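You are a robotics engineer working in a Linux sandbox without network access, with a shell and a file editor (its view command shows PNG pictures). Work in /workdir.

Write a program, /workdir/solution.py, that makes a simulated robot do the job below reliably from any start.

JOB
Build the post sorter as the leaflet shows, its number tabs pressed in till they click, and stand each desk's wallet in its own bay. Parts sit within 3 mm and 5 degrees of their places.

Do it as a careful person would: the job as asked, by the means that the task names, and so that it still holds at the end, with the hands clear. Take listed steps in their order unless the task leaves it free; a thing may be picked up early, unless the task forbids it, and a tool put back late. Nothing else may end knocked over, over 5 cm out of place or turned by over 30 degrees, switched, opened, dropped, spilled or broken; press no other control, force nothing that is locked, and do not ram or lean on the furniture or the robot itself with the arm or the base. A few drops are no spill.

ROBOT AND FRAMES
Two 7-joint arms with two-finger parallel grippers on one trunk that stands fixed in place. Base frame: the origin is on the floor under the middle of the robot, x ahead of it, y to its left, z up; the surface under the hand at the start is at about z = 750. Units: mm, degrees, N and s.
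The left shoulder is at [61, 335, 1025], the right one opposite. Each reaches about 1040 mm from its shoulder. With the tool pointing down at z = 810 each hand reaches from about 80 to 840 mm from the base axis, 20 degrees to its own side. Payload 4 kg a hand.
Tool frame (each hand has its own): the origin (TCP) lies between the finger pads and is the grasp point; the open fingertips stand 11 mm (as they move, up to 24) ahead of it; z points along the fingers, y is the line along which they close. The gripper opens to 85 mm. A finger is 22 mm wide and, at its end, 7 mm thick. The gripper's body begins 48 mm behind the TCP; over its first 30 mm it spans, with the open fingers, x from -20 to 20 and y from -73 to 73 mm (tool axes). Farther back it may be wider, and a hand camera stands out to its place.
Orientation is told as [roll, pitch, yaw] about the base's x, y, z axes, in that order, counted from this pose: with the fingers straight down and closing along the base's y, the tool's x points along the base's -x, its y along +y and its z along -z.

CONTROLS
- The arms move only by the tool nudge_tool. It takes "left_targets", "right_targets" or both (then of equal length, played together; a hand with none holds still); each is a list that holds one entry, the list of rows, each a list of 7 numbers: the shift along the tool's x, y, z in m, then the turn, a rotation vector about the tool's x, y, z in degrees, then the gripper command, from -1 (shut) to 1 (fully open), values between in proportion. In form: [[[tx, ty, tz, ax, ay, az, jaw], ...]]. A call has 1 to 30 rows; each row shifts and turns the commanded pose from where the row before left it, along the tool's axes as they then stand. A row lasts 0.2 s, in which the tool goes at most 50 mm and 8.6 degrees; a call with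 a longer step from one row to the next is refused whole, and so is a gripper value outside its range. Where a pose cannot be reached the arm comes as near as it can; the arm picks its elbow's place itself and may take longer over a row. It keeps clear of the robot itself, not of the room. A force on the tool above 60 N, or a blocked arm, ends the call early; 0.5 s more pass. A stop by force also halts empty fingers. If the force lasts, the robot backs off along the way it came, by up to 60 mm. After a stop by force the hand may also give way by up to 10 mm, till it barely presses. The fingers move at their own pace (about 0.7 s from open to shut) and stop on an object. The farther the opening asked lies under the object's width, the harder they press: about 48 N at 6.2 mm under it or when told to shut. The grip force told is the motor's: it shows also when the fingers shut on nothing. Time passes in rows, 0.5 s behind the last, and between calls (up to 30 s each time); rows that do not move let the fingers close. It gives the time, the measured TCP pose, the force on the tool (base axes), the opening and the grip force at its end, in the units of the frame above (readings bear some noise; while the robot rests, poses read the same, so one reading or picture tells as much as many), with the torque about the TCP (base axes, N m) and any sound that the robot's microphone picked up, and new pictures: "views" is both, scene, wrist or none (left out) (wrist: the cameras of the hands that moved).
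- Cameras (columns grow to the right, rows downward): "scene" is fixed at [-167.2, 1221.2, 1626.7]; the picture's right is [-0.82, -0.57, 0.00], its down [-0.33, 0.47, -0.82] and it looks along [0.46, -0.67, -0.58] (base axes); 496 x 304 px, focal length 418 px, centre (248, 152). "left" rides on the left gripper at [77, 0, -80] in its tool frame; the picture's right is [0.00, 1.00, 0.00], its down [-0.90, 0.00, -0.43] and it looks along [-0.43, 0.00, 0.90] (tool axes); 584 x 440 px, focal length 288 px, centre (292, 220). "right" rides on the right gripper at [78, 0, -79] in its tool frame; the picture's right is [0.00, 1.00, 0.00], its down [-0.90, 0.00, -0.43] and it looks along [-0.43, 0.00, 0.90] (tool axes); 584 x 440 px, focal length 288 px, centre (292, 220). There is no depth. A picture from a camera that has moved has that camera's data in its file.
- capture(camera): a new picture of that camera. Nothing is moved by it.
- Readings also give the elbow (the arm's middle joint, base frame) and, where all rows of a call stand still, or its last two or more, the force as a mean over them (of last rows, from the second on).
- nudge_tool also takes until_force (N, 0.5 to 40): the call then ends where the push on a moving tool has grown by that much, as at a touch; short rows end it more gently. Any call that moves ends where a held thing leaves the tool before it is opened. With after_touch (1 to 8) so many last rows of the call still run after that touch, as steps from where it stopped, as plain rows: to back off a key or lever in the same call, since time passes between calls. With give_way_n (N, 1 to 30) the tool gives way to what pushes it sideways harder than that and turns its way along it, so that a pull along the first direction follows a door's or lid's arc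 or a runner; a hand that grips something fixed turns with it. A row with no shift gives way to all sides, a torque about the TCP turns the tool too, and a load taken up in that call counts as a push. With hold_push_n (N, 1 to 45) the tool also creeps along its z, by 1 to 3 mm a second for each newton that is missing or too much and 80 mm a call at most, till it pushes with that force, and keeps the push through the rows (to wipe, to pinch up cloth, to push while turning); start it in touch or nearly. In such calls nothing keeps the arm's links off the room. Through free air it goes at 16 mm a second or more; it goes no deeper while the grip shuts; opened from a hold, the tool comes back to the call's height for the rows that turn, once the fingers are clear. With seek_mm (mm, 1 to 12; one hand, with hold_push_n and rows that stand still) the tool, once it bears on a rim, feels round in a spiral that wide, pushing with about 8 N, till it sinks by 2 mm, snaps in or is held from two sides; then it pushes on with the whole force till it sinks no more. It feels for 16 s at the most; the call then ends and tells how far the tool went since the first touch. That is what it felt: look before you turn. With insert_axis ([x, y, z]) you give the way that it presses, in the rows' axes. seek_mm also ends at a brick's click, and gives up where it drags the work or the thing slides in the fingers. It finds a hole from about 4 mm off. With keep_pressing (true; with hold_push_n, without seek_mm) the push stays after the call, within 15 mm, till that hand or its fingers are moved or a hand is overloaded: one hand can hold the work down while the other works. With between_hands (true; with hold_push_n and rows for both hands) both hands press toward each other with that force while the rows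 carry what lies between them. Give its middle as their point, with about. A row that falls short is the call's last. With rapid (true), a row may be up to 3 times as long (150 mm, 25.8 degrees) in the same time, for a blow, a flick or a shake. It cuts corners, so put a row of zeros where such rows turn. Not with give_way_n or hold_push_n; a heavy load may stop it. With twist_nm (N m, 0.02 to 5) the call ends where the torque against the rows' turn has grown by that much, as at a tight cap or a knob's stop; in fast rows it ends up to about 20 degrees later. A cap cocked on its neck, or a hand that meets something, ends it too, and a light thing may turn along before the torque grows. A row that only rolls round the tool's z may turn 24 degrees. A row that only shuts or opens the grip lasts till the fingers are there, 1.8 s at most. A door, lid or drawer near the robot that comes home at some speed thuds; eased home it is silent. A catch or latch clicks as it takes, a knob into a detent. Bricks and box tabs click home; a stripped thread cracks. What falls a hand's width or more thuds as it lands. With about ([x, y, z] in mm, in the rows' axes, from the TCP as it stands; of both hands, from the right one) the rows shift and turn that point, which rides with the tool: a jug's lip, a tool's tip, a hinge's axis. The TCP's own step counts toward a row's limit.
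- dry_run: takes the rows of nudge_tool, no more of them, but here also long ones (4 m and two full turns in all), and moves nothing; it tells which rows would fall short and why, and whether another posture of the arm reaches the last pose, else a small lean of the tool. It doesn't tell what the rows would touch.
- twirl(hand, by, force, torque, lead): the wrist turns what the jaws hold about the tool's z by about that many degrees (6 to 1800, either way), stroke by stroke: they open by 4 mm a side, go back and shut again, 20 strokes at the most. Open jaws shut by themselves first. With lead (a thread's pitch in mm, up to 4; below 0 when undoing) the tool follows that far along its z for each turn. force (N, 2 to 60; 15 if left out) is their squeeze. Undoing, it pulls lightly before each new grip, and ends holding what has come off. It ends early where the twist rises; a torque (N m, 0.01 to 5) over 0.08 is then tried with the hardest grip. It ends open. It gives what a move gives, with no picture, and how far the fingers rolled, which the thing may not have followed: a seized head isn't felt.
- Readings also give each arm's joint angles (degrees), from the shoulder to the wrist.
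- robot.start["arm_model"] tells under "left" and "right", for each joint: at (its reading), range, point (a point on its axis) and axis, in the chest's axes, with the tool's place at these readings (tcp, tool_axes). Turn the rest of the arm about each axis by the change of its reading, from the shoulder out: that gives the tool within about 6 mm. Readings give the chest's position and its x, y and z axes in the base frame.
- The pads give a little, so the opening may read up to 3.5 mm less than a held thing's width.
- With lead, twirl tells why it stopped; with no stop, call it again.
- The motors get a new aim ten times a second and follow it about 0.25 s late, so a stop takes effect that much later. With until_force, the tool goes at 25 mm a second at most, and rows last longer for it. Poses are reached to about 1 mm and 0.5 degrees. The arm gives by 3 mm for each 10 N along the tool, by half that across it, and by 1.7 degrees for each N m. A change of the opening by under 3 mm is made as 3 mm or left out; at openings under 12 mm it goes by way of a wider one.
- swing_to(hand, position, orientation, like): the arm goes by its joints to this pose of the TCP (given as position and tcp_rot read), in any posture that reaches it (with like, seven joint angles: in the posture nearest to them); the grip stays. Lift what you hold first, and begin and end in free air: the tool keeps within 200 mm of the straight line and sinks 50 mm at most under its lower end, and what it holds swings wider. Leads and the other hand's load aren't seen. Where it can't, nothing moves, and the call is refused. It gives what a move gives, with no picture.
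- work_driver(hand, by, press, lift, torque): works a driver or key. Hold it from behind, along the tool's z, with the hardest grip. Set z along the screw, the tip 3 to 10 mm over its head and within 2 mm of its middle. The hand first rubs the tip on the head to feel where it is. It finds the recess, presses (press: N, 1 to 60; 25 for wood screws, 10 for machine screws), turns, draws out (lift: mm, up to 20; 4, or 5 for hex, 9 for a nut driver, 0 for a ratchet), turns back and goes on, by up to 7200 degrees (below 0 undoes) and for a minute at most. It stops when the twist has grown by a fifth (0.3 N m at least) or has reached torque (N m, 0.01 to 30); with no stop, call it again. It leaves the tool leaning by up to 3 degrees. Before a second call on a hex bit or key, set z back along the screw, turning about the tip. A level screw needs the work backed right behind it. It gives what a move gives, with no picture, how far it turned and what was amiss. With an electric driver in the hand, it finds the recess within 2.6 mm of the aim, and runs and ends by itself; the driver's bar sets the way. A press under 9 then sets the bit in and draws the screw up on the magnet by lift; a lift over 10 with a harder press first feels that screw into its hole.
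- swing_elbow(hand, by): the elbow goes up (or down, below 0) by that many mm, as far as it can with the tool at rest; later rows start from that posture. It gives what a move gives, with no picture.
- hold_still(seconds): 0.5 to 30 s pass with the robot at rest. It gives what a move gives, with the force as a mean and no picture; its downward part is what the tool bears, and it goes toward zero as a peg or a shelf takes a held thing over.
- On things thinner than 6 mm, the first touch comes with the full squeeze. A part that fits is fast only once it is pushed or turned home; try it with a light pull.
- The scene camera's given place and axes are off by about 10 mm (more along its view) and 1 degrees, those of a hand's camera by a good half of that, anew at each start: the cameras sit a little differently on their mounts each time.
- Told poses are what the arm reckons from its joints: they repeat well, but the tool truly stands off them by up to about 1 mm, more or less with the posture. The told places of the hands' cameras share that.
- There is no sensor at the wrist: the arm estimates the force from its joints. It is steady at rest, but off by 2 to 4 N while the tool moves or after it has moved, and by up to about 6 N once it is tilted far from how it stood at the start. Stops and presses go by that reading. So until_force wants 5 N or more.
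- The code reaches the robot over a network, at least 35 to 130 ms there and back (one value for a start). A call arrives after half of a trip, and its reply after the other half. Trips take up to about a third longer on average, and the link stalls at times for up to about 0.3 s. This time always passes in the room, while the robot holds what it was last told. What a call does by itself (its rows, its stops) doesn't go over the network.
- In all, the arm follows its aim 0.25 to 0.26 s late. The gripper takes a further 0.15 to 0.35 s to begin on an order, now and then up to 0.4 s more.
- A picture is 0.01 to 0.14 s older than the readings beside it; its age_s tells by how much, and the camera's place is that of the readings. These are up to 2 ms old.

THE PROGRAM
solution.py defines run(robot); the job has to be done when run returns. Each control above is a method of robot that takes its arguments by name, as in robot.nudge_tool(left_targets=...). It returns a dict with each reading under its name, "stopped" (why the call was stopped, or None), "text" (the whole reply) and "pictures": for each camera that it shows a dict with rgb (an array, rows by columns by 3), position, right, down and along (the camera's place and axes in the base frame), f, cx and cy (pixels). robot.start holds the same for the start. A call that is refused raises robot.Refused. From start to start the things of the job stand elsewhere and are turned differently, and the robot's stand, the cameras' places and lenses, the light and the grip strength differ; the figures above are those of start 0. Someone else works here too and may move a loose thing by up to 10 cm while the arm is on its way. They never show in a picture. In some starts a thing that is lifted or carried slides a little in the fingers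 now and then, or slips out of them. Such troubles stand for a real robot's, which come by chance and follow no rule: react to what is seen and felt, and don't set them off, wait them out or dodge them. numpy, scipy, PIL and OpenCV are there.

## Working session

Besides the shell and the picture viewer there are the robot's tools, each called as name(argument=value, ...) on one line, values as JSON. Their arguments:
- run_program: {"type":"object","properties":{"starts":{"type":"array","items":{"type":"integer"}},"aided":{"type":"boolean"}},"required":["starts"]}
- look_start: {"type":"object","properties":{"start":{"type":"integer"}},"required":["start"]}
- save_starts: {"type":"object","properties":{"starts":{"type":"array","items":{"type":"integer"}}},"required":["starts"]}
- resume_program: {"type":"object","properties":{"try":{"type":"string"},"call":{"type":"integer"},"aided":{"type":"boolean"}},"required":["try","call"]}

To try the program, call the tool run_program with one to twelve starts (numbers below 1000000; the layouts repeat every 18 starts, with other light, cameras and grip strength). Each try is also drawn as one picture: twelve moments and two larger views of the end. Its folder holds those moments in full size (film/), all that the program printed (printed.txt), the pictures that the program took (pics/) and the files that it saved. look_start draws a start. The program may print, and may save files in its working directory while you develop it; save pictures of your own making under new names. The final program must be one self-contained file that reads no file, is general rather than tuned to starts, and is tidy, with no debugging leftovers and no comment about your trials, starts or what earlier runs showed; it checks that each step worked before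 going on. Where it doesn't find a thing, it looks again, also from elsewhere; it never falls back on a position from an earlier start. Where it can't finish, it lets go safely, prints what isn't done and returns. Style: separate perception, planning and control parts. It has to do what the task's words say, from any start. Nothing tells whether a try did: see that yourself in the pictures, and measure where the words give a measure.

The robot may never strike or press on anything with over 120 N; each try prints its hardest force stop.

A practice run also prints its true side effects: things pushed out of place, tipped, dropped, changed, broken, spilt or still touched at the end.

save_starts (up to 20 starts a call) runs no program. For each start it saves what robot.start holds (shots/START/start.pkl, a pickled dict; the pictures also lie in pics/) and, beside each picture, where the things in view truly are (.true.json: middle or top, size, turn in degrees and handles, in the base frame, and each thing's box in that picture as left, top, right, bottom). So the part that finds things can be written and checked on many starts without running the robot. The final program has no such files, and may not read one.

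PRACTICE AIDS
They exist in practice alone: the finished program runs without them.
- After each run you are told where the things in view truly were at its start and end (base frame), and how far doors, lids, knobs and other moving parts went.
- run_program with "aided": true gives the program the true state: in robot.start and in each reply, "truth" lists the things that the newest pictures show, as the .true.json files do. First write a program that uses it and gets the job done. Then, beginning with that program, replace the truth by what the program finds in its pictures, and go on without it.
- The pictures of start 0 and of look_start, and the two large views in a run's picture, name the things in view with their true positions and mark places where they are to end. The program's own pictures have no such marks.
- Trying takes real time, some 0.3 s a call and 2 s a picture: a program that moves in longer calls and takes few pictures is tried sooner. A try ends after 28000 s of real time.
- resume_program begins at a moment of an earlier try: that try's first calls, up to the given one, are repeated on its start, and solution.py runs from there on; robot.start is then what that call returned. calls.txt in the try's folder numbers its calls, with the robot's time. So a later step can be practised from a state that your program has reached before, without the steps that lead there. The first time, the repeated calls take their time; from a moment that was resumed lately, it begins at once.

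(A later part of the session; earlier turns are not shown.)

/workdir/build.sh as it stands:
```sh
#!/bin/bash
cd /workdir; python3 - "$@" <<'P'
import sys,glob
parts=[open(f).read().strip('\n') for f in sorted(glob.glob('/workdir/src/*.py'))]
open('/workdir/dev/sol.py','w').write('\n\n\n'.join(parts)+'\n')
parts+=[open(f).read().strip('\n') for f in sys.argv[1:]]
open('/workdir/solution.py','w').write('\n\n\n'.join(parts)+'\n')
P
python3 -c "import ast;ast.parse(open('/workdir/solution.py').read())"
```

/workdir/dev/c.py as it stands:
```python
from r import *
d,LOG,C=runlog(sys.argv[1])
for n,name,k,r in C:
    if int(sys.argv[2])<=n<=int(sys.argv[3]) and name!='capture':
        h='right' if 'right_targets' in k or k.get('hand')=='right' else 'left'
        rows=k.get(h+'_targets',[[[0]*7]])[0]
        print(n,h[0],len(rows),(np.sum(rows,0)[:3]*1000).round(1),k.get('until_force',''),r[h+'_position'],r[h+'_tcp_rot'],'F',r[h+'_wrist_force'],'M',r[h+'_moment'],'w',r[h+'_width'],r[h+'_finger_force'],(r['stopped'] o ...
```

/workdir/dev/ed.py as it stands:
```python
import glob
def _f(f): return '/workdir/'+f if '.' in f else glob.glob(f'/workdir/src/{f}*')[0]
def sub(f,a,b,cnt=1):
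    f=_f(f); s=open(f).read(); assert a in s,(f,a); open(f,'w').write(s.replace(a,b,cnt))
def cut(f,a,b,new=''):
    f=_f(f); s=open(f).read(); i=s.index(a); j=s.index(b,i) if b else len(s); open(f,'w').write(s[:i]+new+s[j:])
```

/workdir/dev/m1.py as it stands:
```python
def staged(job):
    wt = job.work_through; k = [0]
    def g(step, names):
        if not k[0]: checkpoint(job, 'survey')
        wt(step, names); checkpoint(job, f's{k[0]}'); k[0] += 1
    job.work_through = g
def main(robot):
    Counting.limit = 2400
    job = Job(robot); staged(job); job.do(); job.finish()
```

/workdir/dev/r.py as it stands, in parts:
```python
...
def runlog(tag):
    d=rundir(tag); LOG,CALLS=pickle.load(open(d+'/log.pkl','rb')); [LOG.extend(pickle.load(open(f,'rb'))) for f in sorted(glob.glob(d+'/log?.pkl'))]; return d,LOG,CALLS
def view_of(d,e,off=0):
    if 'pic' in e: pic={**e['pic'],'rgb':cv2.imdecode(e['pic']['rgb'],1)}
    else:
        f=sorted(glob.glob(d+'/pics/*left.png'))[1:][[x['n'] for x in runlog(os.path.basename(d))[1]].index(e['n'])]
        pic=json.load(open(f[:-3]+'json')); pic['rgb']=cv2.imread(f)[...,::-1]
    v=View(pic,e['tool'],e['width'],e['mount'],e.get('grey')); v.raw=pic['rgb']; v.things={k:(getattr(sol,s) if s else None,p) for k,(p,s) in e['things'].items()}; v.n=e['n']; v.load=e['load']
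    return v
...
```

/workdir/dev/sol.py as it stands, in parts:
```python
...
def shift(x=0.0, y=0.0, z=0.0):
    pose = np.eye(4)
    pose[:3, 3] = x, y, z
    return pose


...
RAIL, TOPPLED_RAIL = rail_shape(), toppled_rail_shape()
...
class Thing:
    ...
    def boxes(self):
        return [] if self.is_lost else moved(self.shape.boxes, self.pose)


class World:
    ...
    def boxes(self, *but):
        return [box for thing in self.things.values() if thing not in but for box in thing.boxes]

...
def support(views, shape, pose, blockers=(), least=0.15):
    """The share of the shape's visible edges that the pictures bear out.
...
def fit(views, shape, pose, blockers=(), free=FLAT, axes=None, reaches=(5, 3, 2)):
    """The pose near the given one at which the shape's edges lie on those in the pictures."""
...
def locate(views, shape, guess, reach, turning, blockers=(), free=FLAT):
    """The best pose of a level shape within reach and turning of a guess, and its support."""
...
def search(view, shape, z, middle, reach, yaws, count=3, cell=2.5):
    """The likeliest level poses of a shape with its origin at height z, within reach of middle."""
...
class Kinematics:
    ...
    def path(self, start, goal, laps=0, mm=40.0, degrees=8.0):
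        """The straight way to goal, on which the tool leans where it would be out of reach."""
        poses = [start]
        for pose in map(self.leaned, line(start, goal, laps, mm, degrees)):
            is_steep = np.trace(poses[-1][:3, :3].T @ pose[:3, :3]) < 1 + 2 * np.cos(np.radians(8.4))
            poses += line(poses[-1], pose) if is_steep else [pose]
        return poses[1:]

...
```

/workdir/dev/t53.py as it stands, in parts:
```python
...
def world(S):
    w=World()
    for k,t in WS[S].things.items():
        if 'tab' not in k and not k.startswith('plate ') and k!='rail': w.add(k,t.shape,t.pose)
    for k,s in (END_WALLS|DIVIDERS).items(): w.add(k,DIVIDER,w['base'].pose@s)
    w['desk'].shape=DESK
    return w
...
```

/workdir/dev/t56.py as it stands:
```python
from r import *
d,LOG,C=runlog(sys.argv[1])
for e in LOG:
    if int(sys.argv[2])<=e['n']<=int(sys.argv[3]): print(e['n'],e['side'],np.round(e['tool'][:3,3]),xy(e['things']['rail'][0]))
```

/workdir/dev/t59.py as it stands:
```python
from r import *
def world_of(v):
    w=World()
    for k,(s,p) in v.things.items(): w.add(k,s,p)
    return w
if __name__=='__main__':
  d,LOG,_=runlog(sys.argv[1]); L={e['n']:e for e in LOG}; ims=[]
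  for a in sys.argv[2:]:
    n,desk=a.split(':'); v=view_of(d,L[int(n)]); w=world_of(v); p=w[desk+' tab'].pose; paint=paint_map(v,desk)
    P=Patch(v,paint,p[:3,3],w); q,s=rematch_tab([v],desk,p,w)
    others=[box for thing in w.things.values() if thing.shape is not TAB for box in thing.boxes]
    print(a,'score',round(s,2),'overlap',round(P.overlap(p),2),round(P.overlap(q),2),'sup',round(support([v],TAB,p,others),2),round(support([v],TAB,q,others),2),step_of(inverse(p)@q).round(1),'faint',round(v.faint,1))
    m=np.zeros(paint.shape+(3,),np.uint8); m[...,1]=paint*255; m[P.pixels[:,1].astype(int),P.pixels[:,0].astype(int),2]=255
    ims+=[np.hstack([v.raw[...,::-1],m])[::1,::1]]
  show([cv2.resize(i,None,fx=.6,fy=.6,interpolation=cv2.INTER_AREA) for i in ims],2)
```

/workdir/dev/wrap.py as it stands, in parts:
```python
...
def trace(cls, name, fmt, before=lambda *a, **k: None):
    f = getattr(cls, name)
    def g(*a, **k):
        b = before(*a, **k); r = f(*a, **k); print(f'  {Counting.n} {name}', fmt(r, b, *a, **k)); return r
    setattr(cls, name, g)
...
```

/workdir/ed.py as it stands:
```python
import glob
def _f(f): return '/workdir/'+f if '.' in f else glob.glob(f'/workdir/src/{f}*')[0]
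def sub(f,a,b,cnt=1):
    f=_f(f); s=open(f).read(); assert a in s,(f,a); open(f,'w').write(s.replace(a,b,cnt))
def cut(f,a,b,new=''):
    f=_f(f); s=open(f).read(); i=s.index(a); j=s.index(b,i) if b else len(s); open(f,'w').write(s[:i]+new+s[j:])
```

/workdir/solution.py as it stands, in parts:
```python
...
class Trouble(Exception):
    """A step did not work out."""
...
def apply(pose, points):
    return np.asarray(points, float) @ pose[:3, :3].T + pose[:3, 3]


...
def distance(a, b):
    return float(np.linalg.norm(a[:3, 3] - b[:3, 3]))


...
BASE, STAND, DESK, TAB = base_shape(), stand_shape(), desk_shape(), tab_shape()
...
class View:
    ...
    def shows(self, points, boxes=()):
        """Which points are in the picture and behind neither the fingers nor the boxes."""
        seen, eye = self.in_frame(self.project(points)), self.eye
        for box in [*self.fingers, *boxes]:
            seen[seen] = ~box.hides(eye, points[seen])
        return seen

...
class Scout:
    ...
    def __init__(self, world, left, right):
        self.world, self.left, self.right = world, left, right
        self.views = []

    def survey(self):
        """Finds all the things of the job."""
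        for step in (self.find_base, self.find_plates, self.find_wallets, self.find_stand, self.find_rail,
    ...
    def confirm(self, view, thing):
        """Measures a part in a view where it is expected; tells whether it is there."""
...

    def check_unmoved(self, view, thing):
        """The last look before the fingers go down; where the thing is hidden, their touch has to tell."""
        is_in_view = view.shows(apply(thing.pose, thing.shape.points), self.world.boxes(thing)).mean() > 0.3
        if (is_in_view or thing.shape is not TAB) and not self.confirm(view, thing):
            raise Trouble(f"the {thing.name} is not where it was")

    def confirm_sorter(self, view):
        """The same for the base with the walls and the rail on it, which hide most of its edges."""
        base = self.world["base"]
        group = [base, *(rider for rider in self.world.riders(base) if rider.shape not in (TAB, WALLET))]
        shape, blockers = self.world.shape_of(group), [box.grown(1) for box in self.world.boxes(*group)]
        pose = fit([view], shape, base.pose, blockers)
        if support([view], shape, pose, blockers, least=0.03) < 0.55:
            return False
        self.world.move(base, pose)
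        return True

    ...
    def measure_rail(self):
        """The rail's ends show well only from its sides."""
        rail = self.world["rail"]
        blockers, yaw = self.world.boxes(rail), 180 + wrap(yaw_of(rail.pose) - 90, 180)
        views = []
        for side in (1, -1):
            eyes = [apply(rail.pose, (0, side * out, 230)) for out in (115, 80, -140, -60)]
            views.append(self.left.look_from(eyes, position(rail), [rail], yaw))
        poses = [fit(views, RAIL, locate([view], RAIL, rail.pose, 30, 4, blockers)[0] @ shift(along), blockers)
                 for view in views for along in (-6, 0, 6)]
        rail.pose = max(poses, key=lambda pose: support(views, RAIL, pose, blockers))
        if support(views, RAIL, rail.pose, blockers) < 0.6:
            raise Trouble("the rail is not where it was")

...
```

```bash
cd /workdir; cat runs/027_start43/trace.txt | cut -c1-160 | head -30; cd dev; python c.py 027_start43 222 252 | cut -c1-190 | head -32
```

```text
== /workdir/runs/026_start43/ck_s1.pkl 319.4270297996816
  216 refind_rail [320.4, 661.8, 756.0]
  220 confirm rail True [0.0, 0.1, 0.0, 0.0, 0.0, 0.1] sup 0.97
  222 grasp rail left tilt 0 w 26.0/26.0 cost 0 off [0.6, 0.0, 0.3, 0.0, 0.1, 0.0] t=364
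  225 swing left [1.7, 0.1, 2.3, -0.1, -0.8, 0.5, 1.0]
  231 grasp rail right tilt 68 w 12.0/12.0 cost 0 off [0.4, 0.0, 0.1, 0.0, -0.1, -0.0] t=388
  239 grasp rail left tilt 0 w 12.0/12.0 cost 0 off [-0.3, -0.0, 0.5, 0.0, 0.1, 0.0] t=404
  242 swing right [1.0, -0.1, 1.7, 0.1, -0.8, 0.0, 0.7]
  245 lower above -0.5 err [-0.2, -0.0, -0.5, -0.1, 0.1, 0.2] F [-1.7, -1.6, 0.8] 
  257 confirm rail True [0.0, 0.3, 0.0, 0.0, 0.0, 0.1] sup 0.93
  259 grasp rail left tilt 0 w 12.0/12.0 cost 2 off [0.1, 0.0, -0.4, 0.0, -0.2, 0.0] t=444
  264 confirm_sorter True [0.4, -0.4, 0.0, 0.0, 0.0, -0.0]
  266 lower above 0.1 err [0.0, 0.1, 0.1, -0.0, 0.0, 0.1] F [-1.5, -3.2, 10.4] 
  270 confirm_sorter True [-0.0, 0.3, 0.0, 0.0, 0.0, 0.1]
  270 confirm rail True [0.0, 0.0, 0.0, 0.0, 0.0, 0.1] sup 0.99
222 l 1 [0. 0. 0.]  [337.0, 680.9, 775.7] [0.0, 0.1, -99.4] F [-2.0, -1.1, 0.8] M [0.06, -0.18, -0.09] w 26.0 42.9  
223 l 6 [   0.    0. -154.]  [336.9, 680.6, 929.6] [0.0, 0.1, -99.4] F [-1.4, -0.1, -4.2] M [-0.05, -0.22, -0.1] w 26.0 43.1  
224 l 6 [  -0.2   -0.1 -140.2]  [335.7, 680.2, 1070.7] [0.0, 0.2, -99.3] F [0.3, -0.9, -3.1] M [0.05, 0.13, -0.19] w 26.0 42.8  
225 l 1 [0 0 0]  [391.0, 108.5, 1030.7] [-30.2, 0.1, -28.2] F [-2.0, 0.6, -1.5] M [-0.17, -0.07, -0.16] w 26.0 43.9  
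226 l 1 [0.3 0.2 0. ]  [391.0, 108.4, 1030.0] [-29.7, 0.1, -27.7] F [-2.2, 0.4, -1.8] M [-0.1, -0.26, -0.08] w 26.0 43.2  
227 r 1 [0. 0. 0.]  [380.3, -637.3, 1099.1] [0.1, -0.2, 136.1] F [1.2, -0.2, 1.2] M [-0.1, 0.23, -0.05] w 36.0 0.2  
228 r 18 [-123.7 -438.7  317.6]  [466.9, -43.0, 1063.7] [-66.4, -18.9, -171.5] F [-0.8, 1.0, 0.0] M [0.18, 0.05, 0.03] w 36.0 0.1  
229 r 2 [-0.2 -0.  69.5]  [447.3, 18.0, 1037.5] [-66.4, -18.3, -171.3] F [-1.3, 0.3, 1.7] M [-0.1, 0.09, -0.14] w 36.0 0.0  
230 r 12 [ 0.6 -0.3 39.9] 9 [438.3, 53.6, 1022.0] [-66.4, -18.3, -171.4] F [-1.9, 0.4, -0.7] M [0.3, 0.08, -0.01] w 36.0 0.0  
231 r 1 [0. 0. 0.]  [438.4, 53.7, 1022.2] [-66.5, -18.4, -171.4] F [-1.7, 1.0, 0.3] M [0.43, 0.07, 0.02] w 12.0 31.8  
232 l 1 [0. 0. 0.]  [391.0, 108.2, 1030.1] [-29.6, 0.1, -27.7] F [-4.5, 0.7, 0.3] M [-0.26, -0.6, 0.01] w 50.4 0.1  
233 l 3 [   0.    0. -110.]  [417.0, 157.4, 1125.8] [-29.5, 0.1, -27.7] F [-0.8, 0.7, -1.0] M [-0.31, -0.06, -0.11] w 50.4 0.1  
234 r 19 [-12.5  20.2 -11. ]  [416.3, 37.1, 1025.6] [0.0, -40.0, 110.2] F [-0.9, 0.5, -2.3] M [0.0, 0.03, -0.02] w 12.0 31.6  
235 l 1 [0. 0. 0.]  [416.7, 157.1, 1125.7] [-29.6, 0.1, -27.7] F [-1.1, 1.0, -0.1] M [-0.32, -0.11, -0.18] w 36.4 0.1  
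236 l 11 [-24.9 -54.9   6.9]  [393.0, 100.1, 1135.8] [-0.2, 0.0, -69.8] F [-1.2, 1.2, -0.7] M [-0.23, 0.04, -0.21] w 36.4 0.0  
237 l 2 [-0.2  0.1 70.1]  [393.0, 99.3, 1065.4] [-0.2, 0.0, -69.7] F [-1.0, 0.9, 0.4] M [-0.18, 0.01, -0.15] w 36.4 0.0  
238 l 12 [ 0.2  0.2 39.9] 9 [393.2, 99.5, 1025.0] [-0.2, 0.0, -69.7] F [-1.2, -1.3, 1.8] M [0.22, -0.18, -0.18] w 36.4 0.1  
239 l 1 [0. 0. 0.]  [393.3, 99.5, 1025.0] [-0.2, 0.0, -69.7] F [-1.2, -1.0, 1.8] M [0.14, -0.18, -0.14] w 12.0 29.1  
240 r 1 [0. 0. 0.]  [416.2, 37.1, 1026.3] [0.0, -40.0, 109.8] F [-1.3, 0.0, 0.0] M [0.16, 0.06, -0.11] w 35.6 0.0  
241 r 3 [  -0.   -0. -110.]  [440.4, -30.3, 1110.5] [0.0, -39.9, 109.8] F [1.4, 1.5, -1.0] M [-0.05, 0.28, 0.32] w 35.6 0.1  
242 r 1 [0 0 0]  [380.2, -637.2, 1098.9] [-0.2, 0.0, 136.0] F [1.8, 0.2, -0.4] M [0.05, 0.41, -0.01] w 35.6 0.1  
243 l 17 [575.4  59.2 125.5]  [360.2, 681.5, 899.9] [0.1, 0.0, -93.2] F [-0.6, -1.0, 0.4] M [0.09, -0.06, -0.2] w 12.0 29.0  
244 l 2 [-0.2 -0.  73.3]  [360.1, 681.3, 826.8] [0.3, 0.1, -93.2] F [-0.7, -1.1, -0.1] M [0.12, -0.14, -0.17] w 12.0 29.7  
245 l 20 [-0.1  0.  70.1] 12 [360.1, 681.1, 781.1] [0.1, 0.0, -93.2] F [-1.7, -1.6, 0.8] M [0.1, -0.02, -0.08] w 12.0 28.8 stopped in row 16 (left hand): the force on the tool changed by as 
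246 l 1 [0. 0. 0.]  [360.1, 681.2, 780.0] [0.1, -0.1, -93.2] F [-1.3, -1.0, 0.7] M [0.14, -0.03, -0.04] w 24.4 0.0  
247 l 2 [  0.1   0.  -50. ]  [360.2, 680.8, 830.3] [0.2, 0.0, -93.2] F [-1.1, 0.1, 0.0] M [-0.11, -0.01, -0.28] w 24.4 0.1  
248 l 6 [ -69.4  -54.7 -108.1]  [282.0, 606.6, 920.4] [26.9, 10.7, -88.2] F [0.5, 0.2, -0.9] M [0.18, 0.03, -0.03] w 24.4 0.0  
249 l 1 [0. 0. 0.]  [282.3, 606.7, 920.3] [26.9, 10.7, -88.2] F [0.5, 0.3, -0.6] M [0.18, 0.05, -0.04] w 24.4 0.1  
251 l 19 [ 92.4  32.4 -16.2]  [380.0, 659.5, 947.5] [0.0, -14.7, 176.4] F [-0.9, -1.4, 0.9] M [0.04, -0.22, -0.39] w 24.4 0.0  
252 l 1 [0. 0. 0.]  [379.7, 659.5, 947.4] [0.0, -14.7, 176.5] F [-1.0, -1.3, 0.9] M [0.03, -0.23, -0.39] w 24.4 0.1  
```

View /workdir/runs/027_start43/film.png

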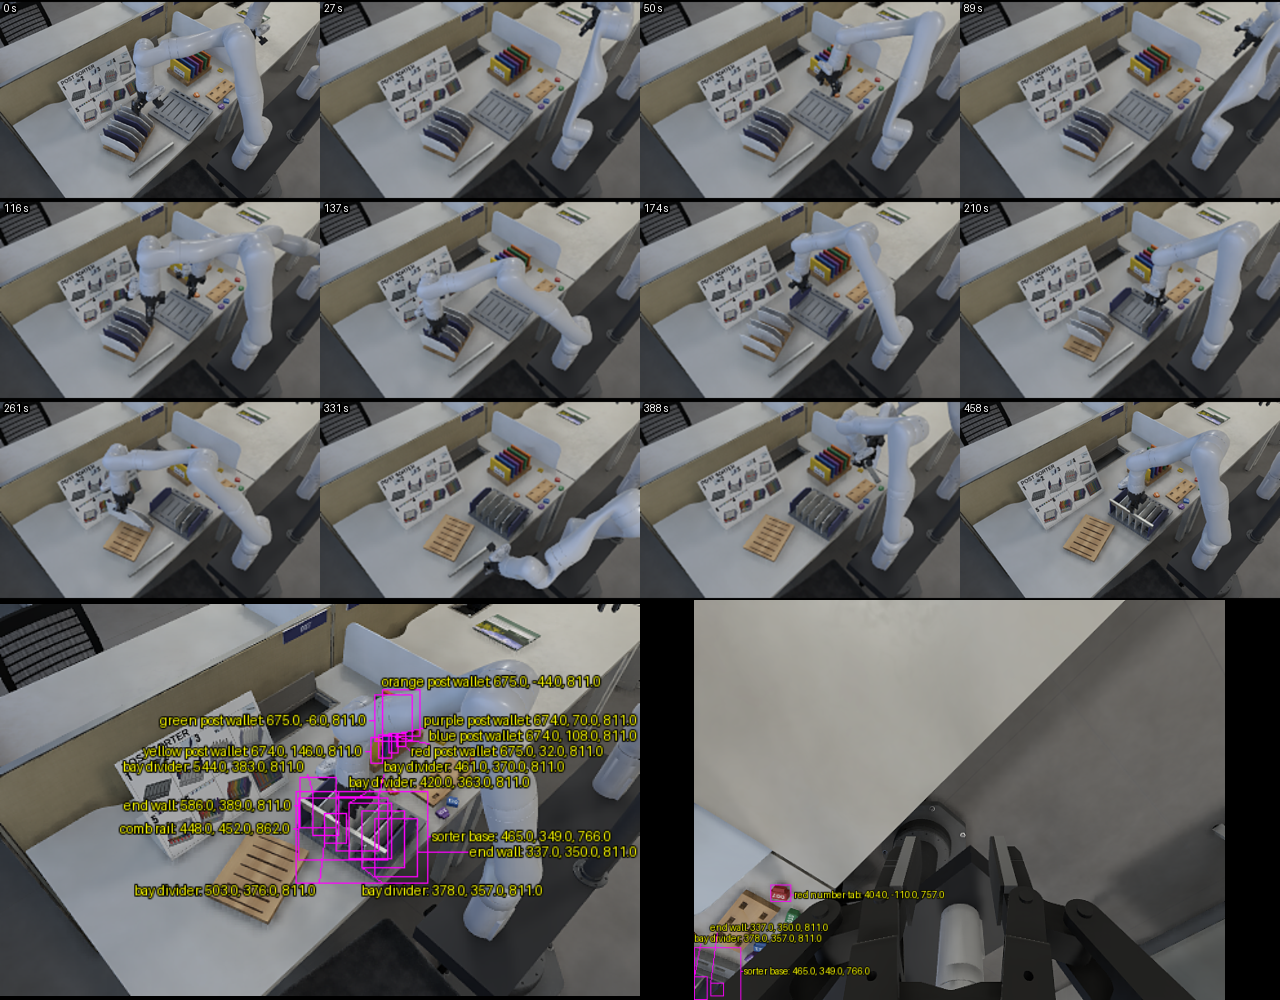

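```bash
cd /workdir; grep -B2 -A5 "not where" runs/026_start36/trace.txt | cut -c1-140 | head -24; grep -B2 -A5 "divider 3 is not where" runs/026_start47/trace.txt | cut -c1-140 | head -12
```

```text
  207 confirm divider 5 True [0.4, -0.1, 0.0, 0.0, 0.0, -0.3] sup 0.84
== checkpoint s1 call 206 t=333.8
rail: the rail is not where it was
  218 refind rail [-0.6, -0.3, 0.0, 0.0, 0.0, 0.5]
  229 confirm rail True [0.0, 0.4, 0.0, 0.0, 0.0, -0.1] sup 0.80
  231 take rail left tilt 0 w 12.0/12.0 cost 2 off [0.3, 0.0, -0.1, 0.0, -0.0, 0.0] t=390
  236 confirm_sorter True [0.0, -1.2, 0.0, 0.0, 0.0, -0.1]
  238 lower above 0.2 err [-0.3, 0.1, 0.2, 0.0, 0.0, -0.1] F [-2.0, 2.1, 10.9] 
  142 confirm divider 2 True [0.1, -0.6, 0.0, 0.0, 0.0, -0.1] sup 0.98
  145 confirm divider 3 False [0.0, 0.0, 0.0, 0.0, 0.0, 0.0] sup 0.66
divider 3: the divider 3 is not where it was
  148 refind rack of walls [0.0, -0.1, 0.0, 0.0, 0.0, 0.0]
  151 confirm divider 3 True [-0.2, 0.4, 0.0, 0.0, 0.0, -0.1] sup 0.77
  153 take divider 3 left tilt 0 w 3.9/4.0 cost 0 off [-0.7, -0.0, 0.3, -0.0, -0.1, -0.0] t=265
  158 confirm_sorter True [0.1, -0.5, 0.0, 0.0, 0.0, 0.2]
  160 lower above 0.2 err [0.1, 0.5, 0.2, 0.2, -0.1, 0.1] F [-4.9, -0.4, 13.4] 
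```

```bash
cd /workdir/dev; python t56.py 026_start36 208 230; python r.py 026_start47 2 1.2 none 145 151; cp ../v/a.png ../v/b.png; cat ../runs/02[26]*/trace.txt | grep -E "confirm (divider|left|right|rail|.* wallet)" | awk '{k=$3; if($4=="wallet")k="wallet"; if($4=="end")k="wall"; print k, $NF}' | sort -k1,1 -k2,2n | awk '{c[$1]++; if(c[$1]<=14) s[$1]=s[$1]" "$2} END{for(k in c) print k, c[k], s[k]}'
```

```text
210 left [326. 544. 949.] [306.08 544.1  776.   -90.83]
214 left [197. 587. 903.] [306.08 544.1  776.   -90.83]
218 left [ 246.  544. 1081.] [304.81 544.64 776.   -91.35]
221 left [324. 545. 948.] [304.57 545.27 776.   -90.82]
225 left [232. 605. 922.] [304.57 545.27 776.   -90.82]
229 left [305. 566. 832.] [304.73 544.8  776.   -90.76]
divider 237  0.29 0.43 0.44 0.45 0.51 0.55 0.57 0.59 0.59 0.63 0.63 0.66 0.67 0.69
wallet 268  0.72 0.73 0.73 0.74 0.74 0.74 0.74 0.74 0.76 0.76 0.77 0.77 0.78 0.78
rail 63  0.60 0.61 0.62 0.63 0.64 0.64 0.65 0.65 0.66 0.66 0.67 0.67 0.68 0.68
wall 89  0.75 0.75 0.76 0.76 0.77 0.77 0.77 0.78 0.79 0.79 0.79 0.80 0.80 0.82
```

View /workdir/v/b.png

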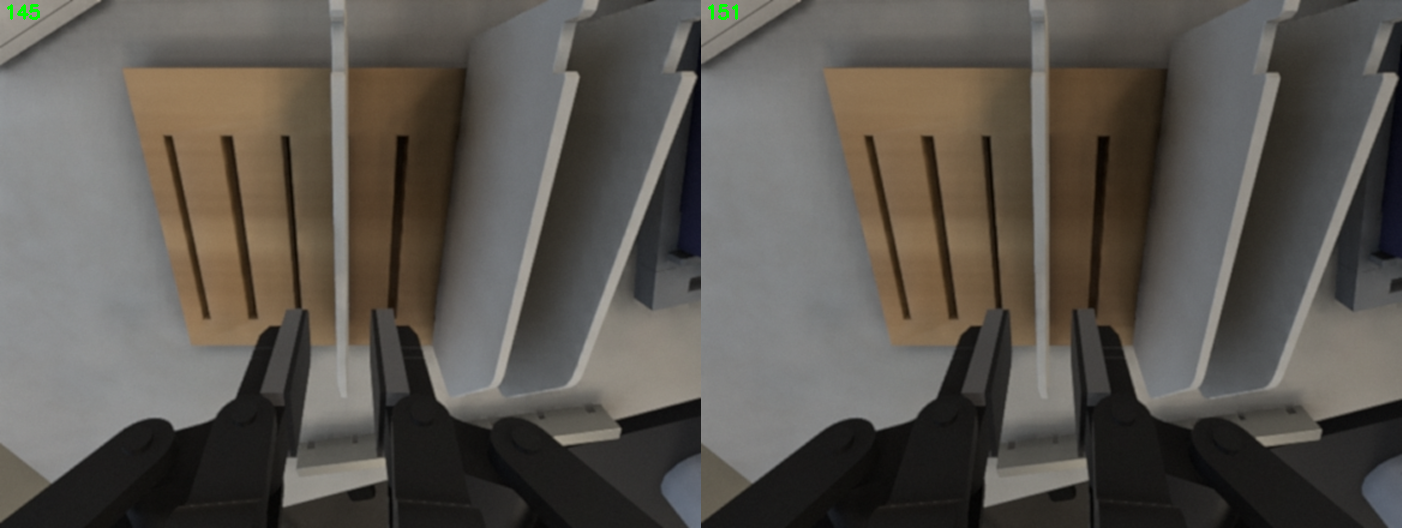

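```bash
cd /workdir/runs; grep -E "confirm (divider|rail)" 02[26]*/trace.txt | awk '$NF<0.70' | sed 's/\/trace.txt://' | cut -c1-120 | head -40; cd ../dev; cat > t63.py <<'EOF'
from t59 import *
import re
for d in sorted(glob.glob('/workdir/runs/02[26]*')):
    T=open(d+'/trace.txt').read(); m=re.search(r'checkpoint s1 call (\d+)',T)
    if not m: continue
    _,LOG,_=runlog(os.path.basename(d)); L=[e for e in LOG if e['n']>int(m[1])+1][:2]; vs=[view_of(d,e) for e in L]; w=world_of(vs[0]); r=w['rail']; bl=w.boxes(r)
    poses=[fit(vs,RAIL,locate([v],RAIL,r.pose,30,4,bl)[0]@shift(a),bl) for v in vs for a in (-6,0,6)]
    p=max(poses,key=lambda p:support(vs,RAIL,p,bl)); print(d[-7:],round(support(vs,RAIL,p,bl),2),'off',[round(support(vs,RAIL,fit(vs,RAIL,p@s,bl),bl),2) for s in (shift(20),shift(0,12),shift(0,-12),shift(0,40))])
EOF
python t63.py | sed 's/np.float64//g' | head -30
```

```text
022_start27  132 confirm divider 1 False [0.0, 0.0, 0.0, 0.0, 0.0, 0.0] sup 0.29
022_start27  217 confirm divider 1 False [0.0, 0.0, 0.0, 0.0, 0.0, 0.0] sup 0.43
022_start27  223 confirm divider 1 True [-0.3, 0.5, -0.0, -0.3, 0.1, 0.0] sup 0.69
022_start29  143 confirm divider 2 False [0.0, 0.0, 0.0, 0.0, 0.0, 0.0] sup 0.63
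022_start29  229 confirm rail True [4.5, 0.2, 0.0, 0.0, 0.0, 0.1] sup 0.69
022_start29  232 confirm rail True [5.2, 0.1, 0.0, 0.0, 0.0, -0.0] sup 0.69
022_start29  237 confirm rail False [0.0, 0.0, 0.0, 0.0, 0.0, 0.0] sup 0.64
022_start29  240 confirm rail False [0.0, 0.0, 0.0, 0.0, 0.0, 0.0] sup 0.65
022_start29  243 confirm rail True [8.2, 0.1, 0.0, 0.0, 0.0, 0.0] sup 0.68
022_start29  248 confirm rail False [0.0, 0.0, 0.0, 0.0, 0.0, 0.0] sup 0.62
022_start29  251 confirm rail False [0.0, 0.0, 0.0, 0.0, 0.0, 0.0] sup 0.66
022_start29  254 confirm rail False [0.0, 0.0, 0.0, 0.0, 0.0, 0.0] sup 0.67
022_start29  259 confirm rail False [0.0, 0.0, 0.0, 0.0, 0.0, 0.0] sup 0.63
022_start29  262 confirm rail True [-1.3, 0.0, 0.0, 0.0, 0.0, 0.0] sup 0.68
022_start29  265 confirm rail True [0.5, 0.1, 0.0, 0.0, 0.0, -0.0] sup 0.68
022_start29  270 confirm rail False [0.0, 0.0, 0.0, 0.0, 0.0, 0.0] sup 0.60
022_start29  273 confirm rail False [0.0, 0.0, 0.0, 0.0, 0.0, 0.0] sup 0.66
022_start29  276 confirm rail False [0.0, 0.0, 0.0, 0.0, 0.0, 0.0] sup 0.67
022_start29  281 confirm rail False [0.0, 0.0, 0.0, 0.0, 0.0, 0.0] sup 0.61
022_start29  284 confirm rail False [0.0, 0.0, 0.0, 0.0, 0.0, 0.0] sup 0.65
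022_start29  287 confirm rail False [0.0, 0.0, 0.0, 0.0, 0.0, 0.0] sup 0.64
022_start32  137 confirm divider 2 False [0.0, 0.0, 0.0, 0.0, 0.0, 0.0] sup 0.67
022_start32  192 confirm divider 5 False [0.0, 0.0, 0.0, 0.0, 0.0, 0.0] sup 0.63
022_start33  240 confirm divider 2 False [0.0, 0.0, 0.0, 0.0, 0.0, 0.0] sup 0.51
022_start33  246 confirm divider 2 False [0.0, 0.0, 0.0, 0.0, 0.0, 0.0] sup 0.57
022_start33  258 confirm divider 2 False [0.0, 0.0, 0.0, 0.0, 0.0, 0.0] sup 0.55
022_start33  264 confirm divider 2 False [0.0, 0.0, 0.0, 0.0, 0.0, 0.0] sup 0.45
026_start44  166 confirm divider 3 False [0.0, 0.0, 0.0, 0.0, 0.0, 0.0] sup 0.59
026_start44  185 confirm divider 4 False [0.0, 0.0, 0.0, 0.0, 0.0, 0.0] sup 0.59
026_start47  138 confirm divider 2 False [0.0, 0.0, 0.0, 0.0, 0.0, 0.0] sup 0.44
026_start47  145 confirm divider 3 False [0.0, 0.0, 0.0, 0.0, 0.0, 0.0] sup 0.66
026_start47  182 confirm divider 4 False [0.0, 0.0, 0.0, 0.0, 0.0, 0.0] sup 0.69
start24 0.95 off [(0.65), (0.27), (0.23), (0.08)]
start26 0.86 off [(0.69), (0.26), (0.23), (0.13)]
start27 0.86 off [(0.57), (0.15), (0.2), (0.11)]
start28 0.96 off [(0.67), (0.27), (0.13), (0.12)]
start29 0.97 off [(0.61), (0.14), (0.12), (0.06)]
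start30 0.95 off [(0.7), (0.33), (0.21), (0.27)]
start31 0.84 off [(0.52), (0.25), (0.2), (0.11)]
start32 0.76 off [(0.48), (0.11), (0.13), (0.09)]
start33 0.73 off [(0.46), (0.29), (0.27), (0.08)]
start34 0.97 off [(0.63), (0.24), (0.2), (0.05)]
start35 0.92 off [(0.63), (0.16), (0.15), (0.01)]
start36 0.51 off [(0.3), (0.25), (0.32), (0.19)]
start37 0.96 off [(0.66), (0.23), (0.18), (0.11)]
start38 0.76 off [(0.51), (0.23), (0.2), (0.22)]
start40 0.92 off [(0.7), (0.18), (0.17), (0.18)]
start41 0.73 off [(0.48), (0.23), (0.17), (0.12)]
start42 0.94 off [(0.61), (0.17), (0.15), (0.07)]
start43 0.96 off [(0.65), (0.27), (0.16), (0.17)]
start44 0.91 off [(0.68), (0.17), (0.12), (0.05)]
start45 0.69 off [(0.38), (0.27), (0.26), (0.11)]
start46 0.95 off [(0.67), (0.21), (0.12), (0.06)]
start47 0.91 off [(0.5), (0.15), (0.1), (0.07)]
```

```bash
cd /workdir && cat > e5.py <<'EOF'
from ed import *
cut('45','''    def check_unmoved(self''','''    def confirm_sorter(''','''    def check_unmoved(self, view, thing):
        """The last look before the fingers go down.

        Their touch has to tell instead where a tab is hidden, or where the thing was missed here
        before and then found in the same place from elsewhere.
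        """
        in_view = view.shows(apply(thing.pose, thing.shape.points), self.world.boxes(thing)).mean()
        if (thing.shape is TAB and in_view < 0.3) or self.confirm(view, thing):
            return
        before, self.missed[thing] = self.missed.get(thing), thing.pose
        if before is None or distance(before, thing.pose) > 3:
            raise Trouble(f"the {thing.name} is not where it was")
        thing.is_lost = False

''')
sub('45','''        self.views = []

    def survey''','''        self.views = []
        self.missed = {}  # the poses at which things were last looked for in vain

    def survey''')
sub('45','''rail.pose, blockers) < 0.6:''','''rail.pose, blockers) < 0.42:''')
EOF
python e5.py; ./build.sh dev/wrap.py dev/m1.py; python -c "import ast;ast.parse(open('solution.py').read())"
```

```text
(no output)
```

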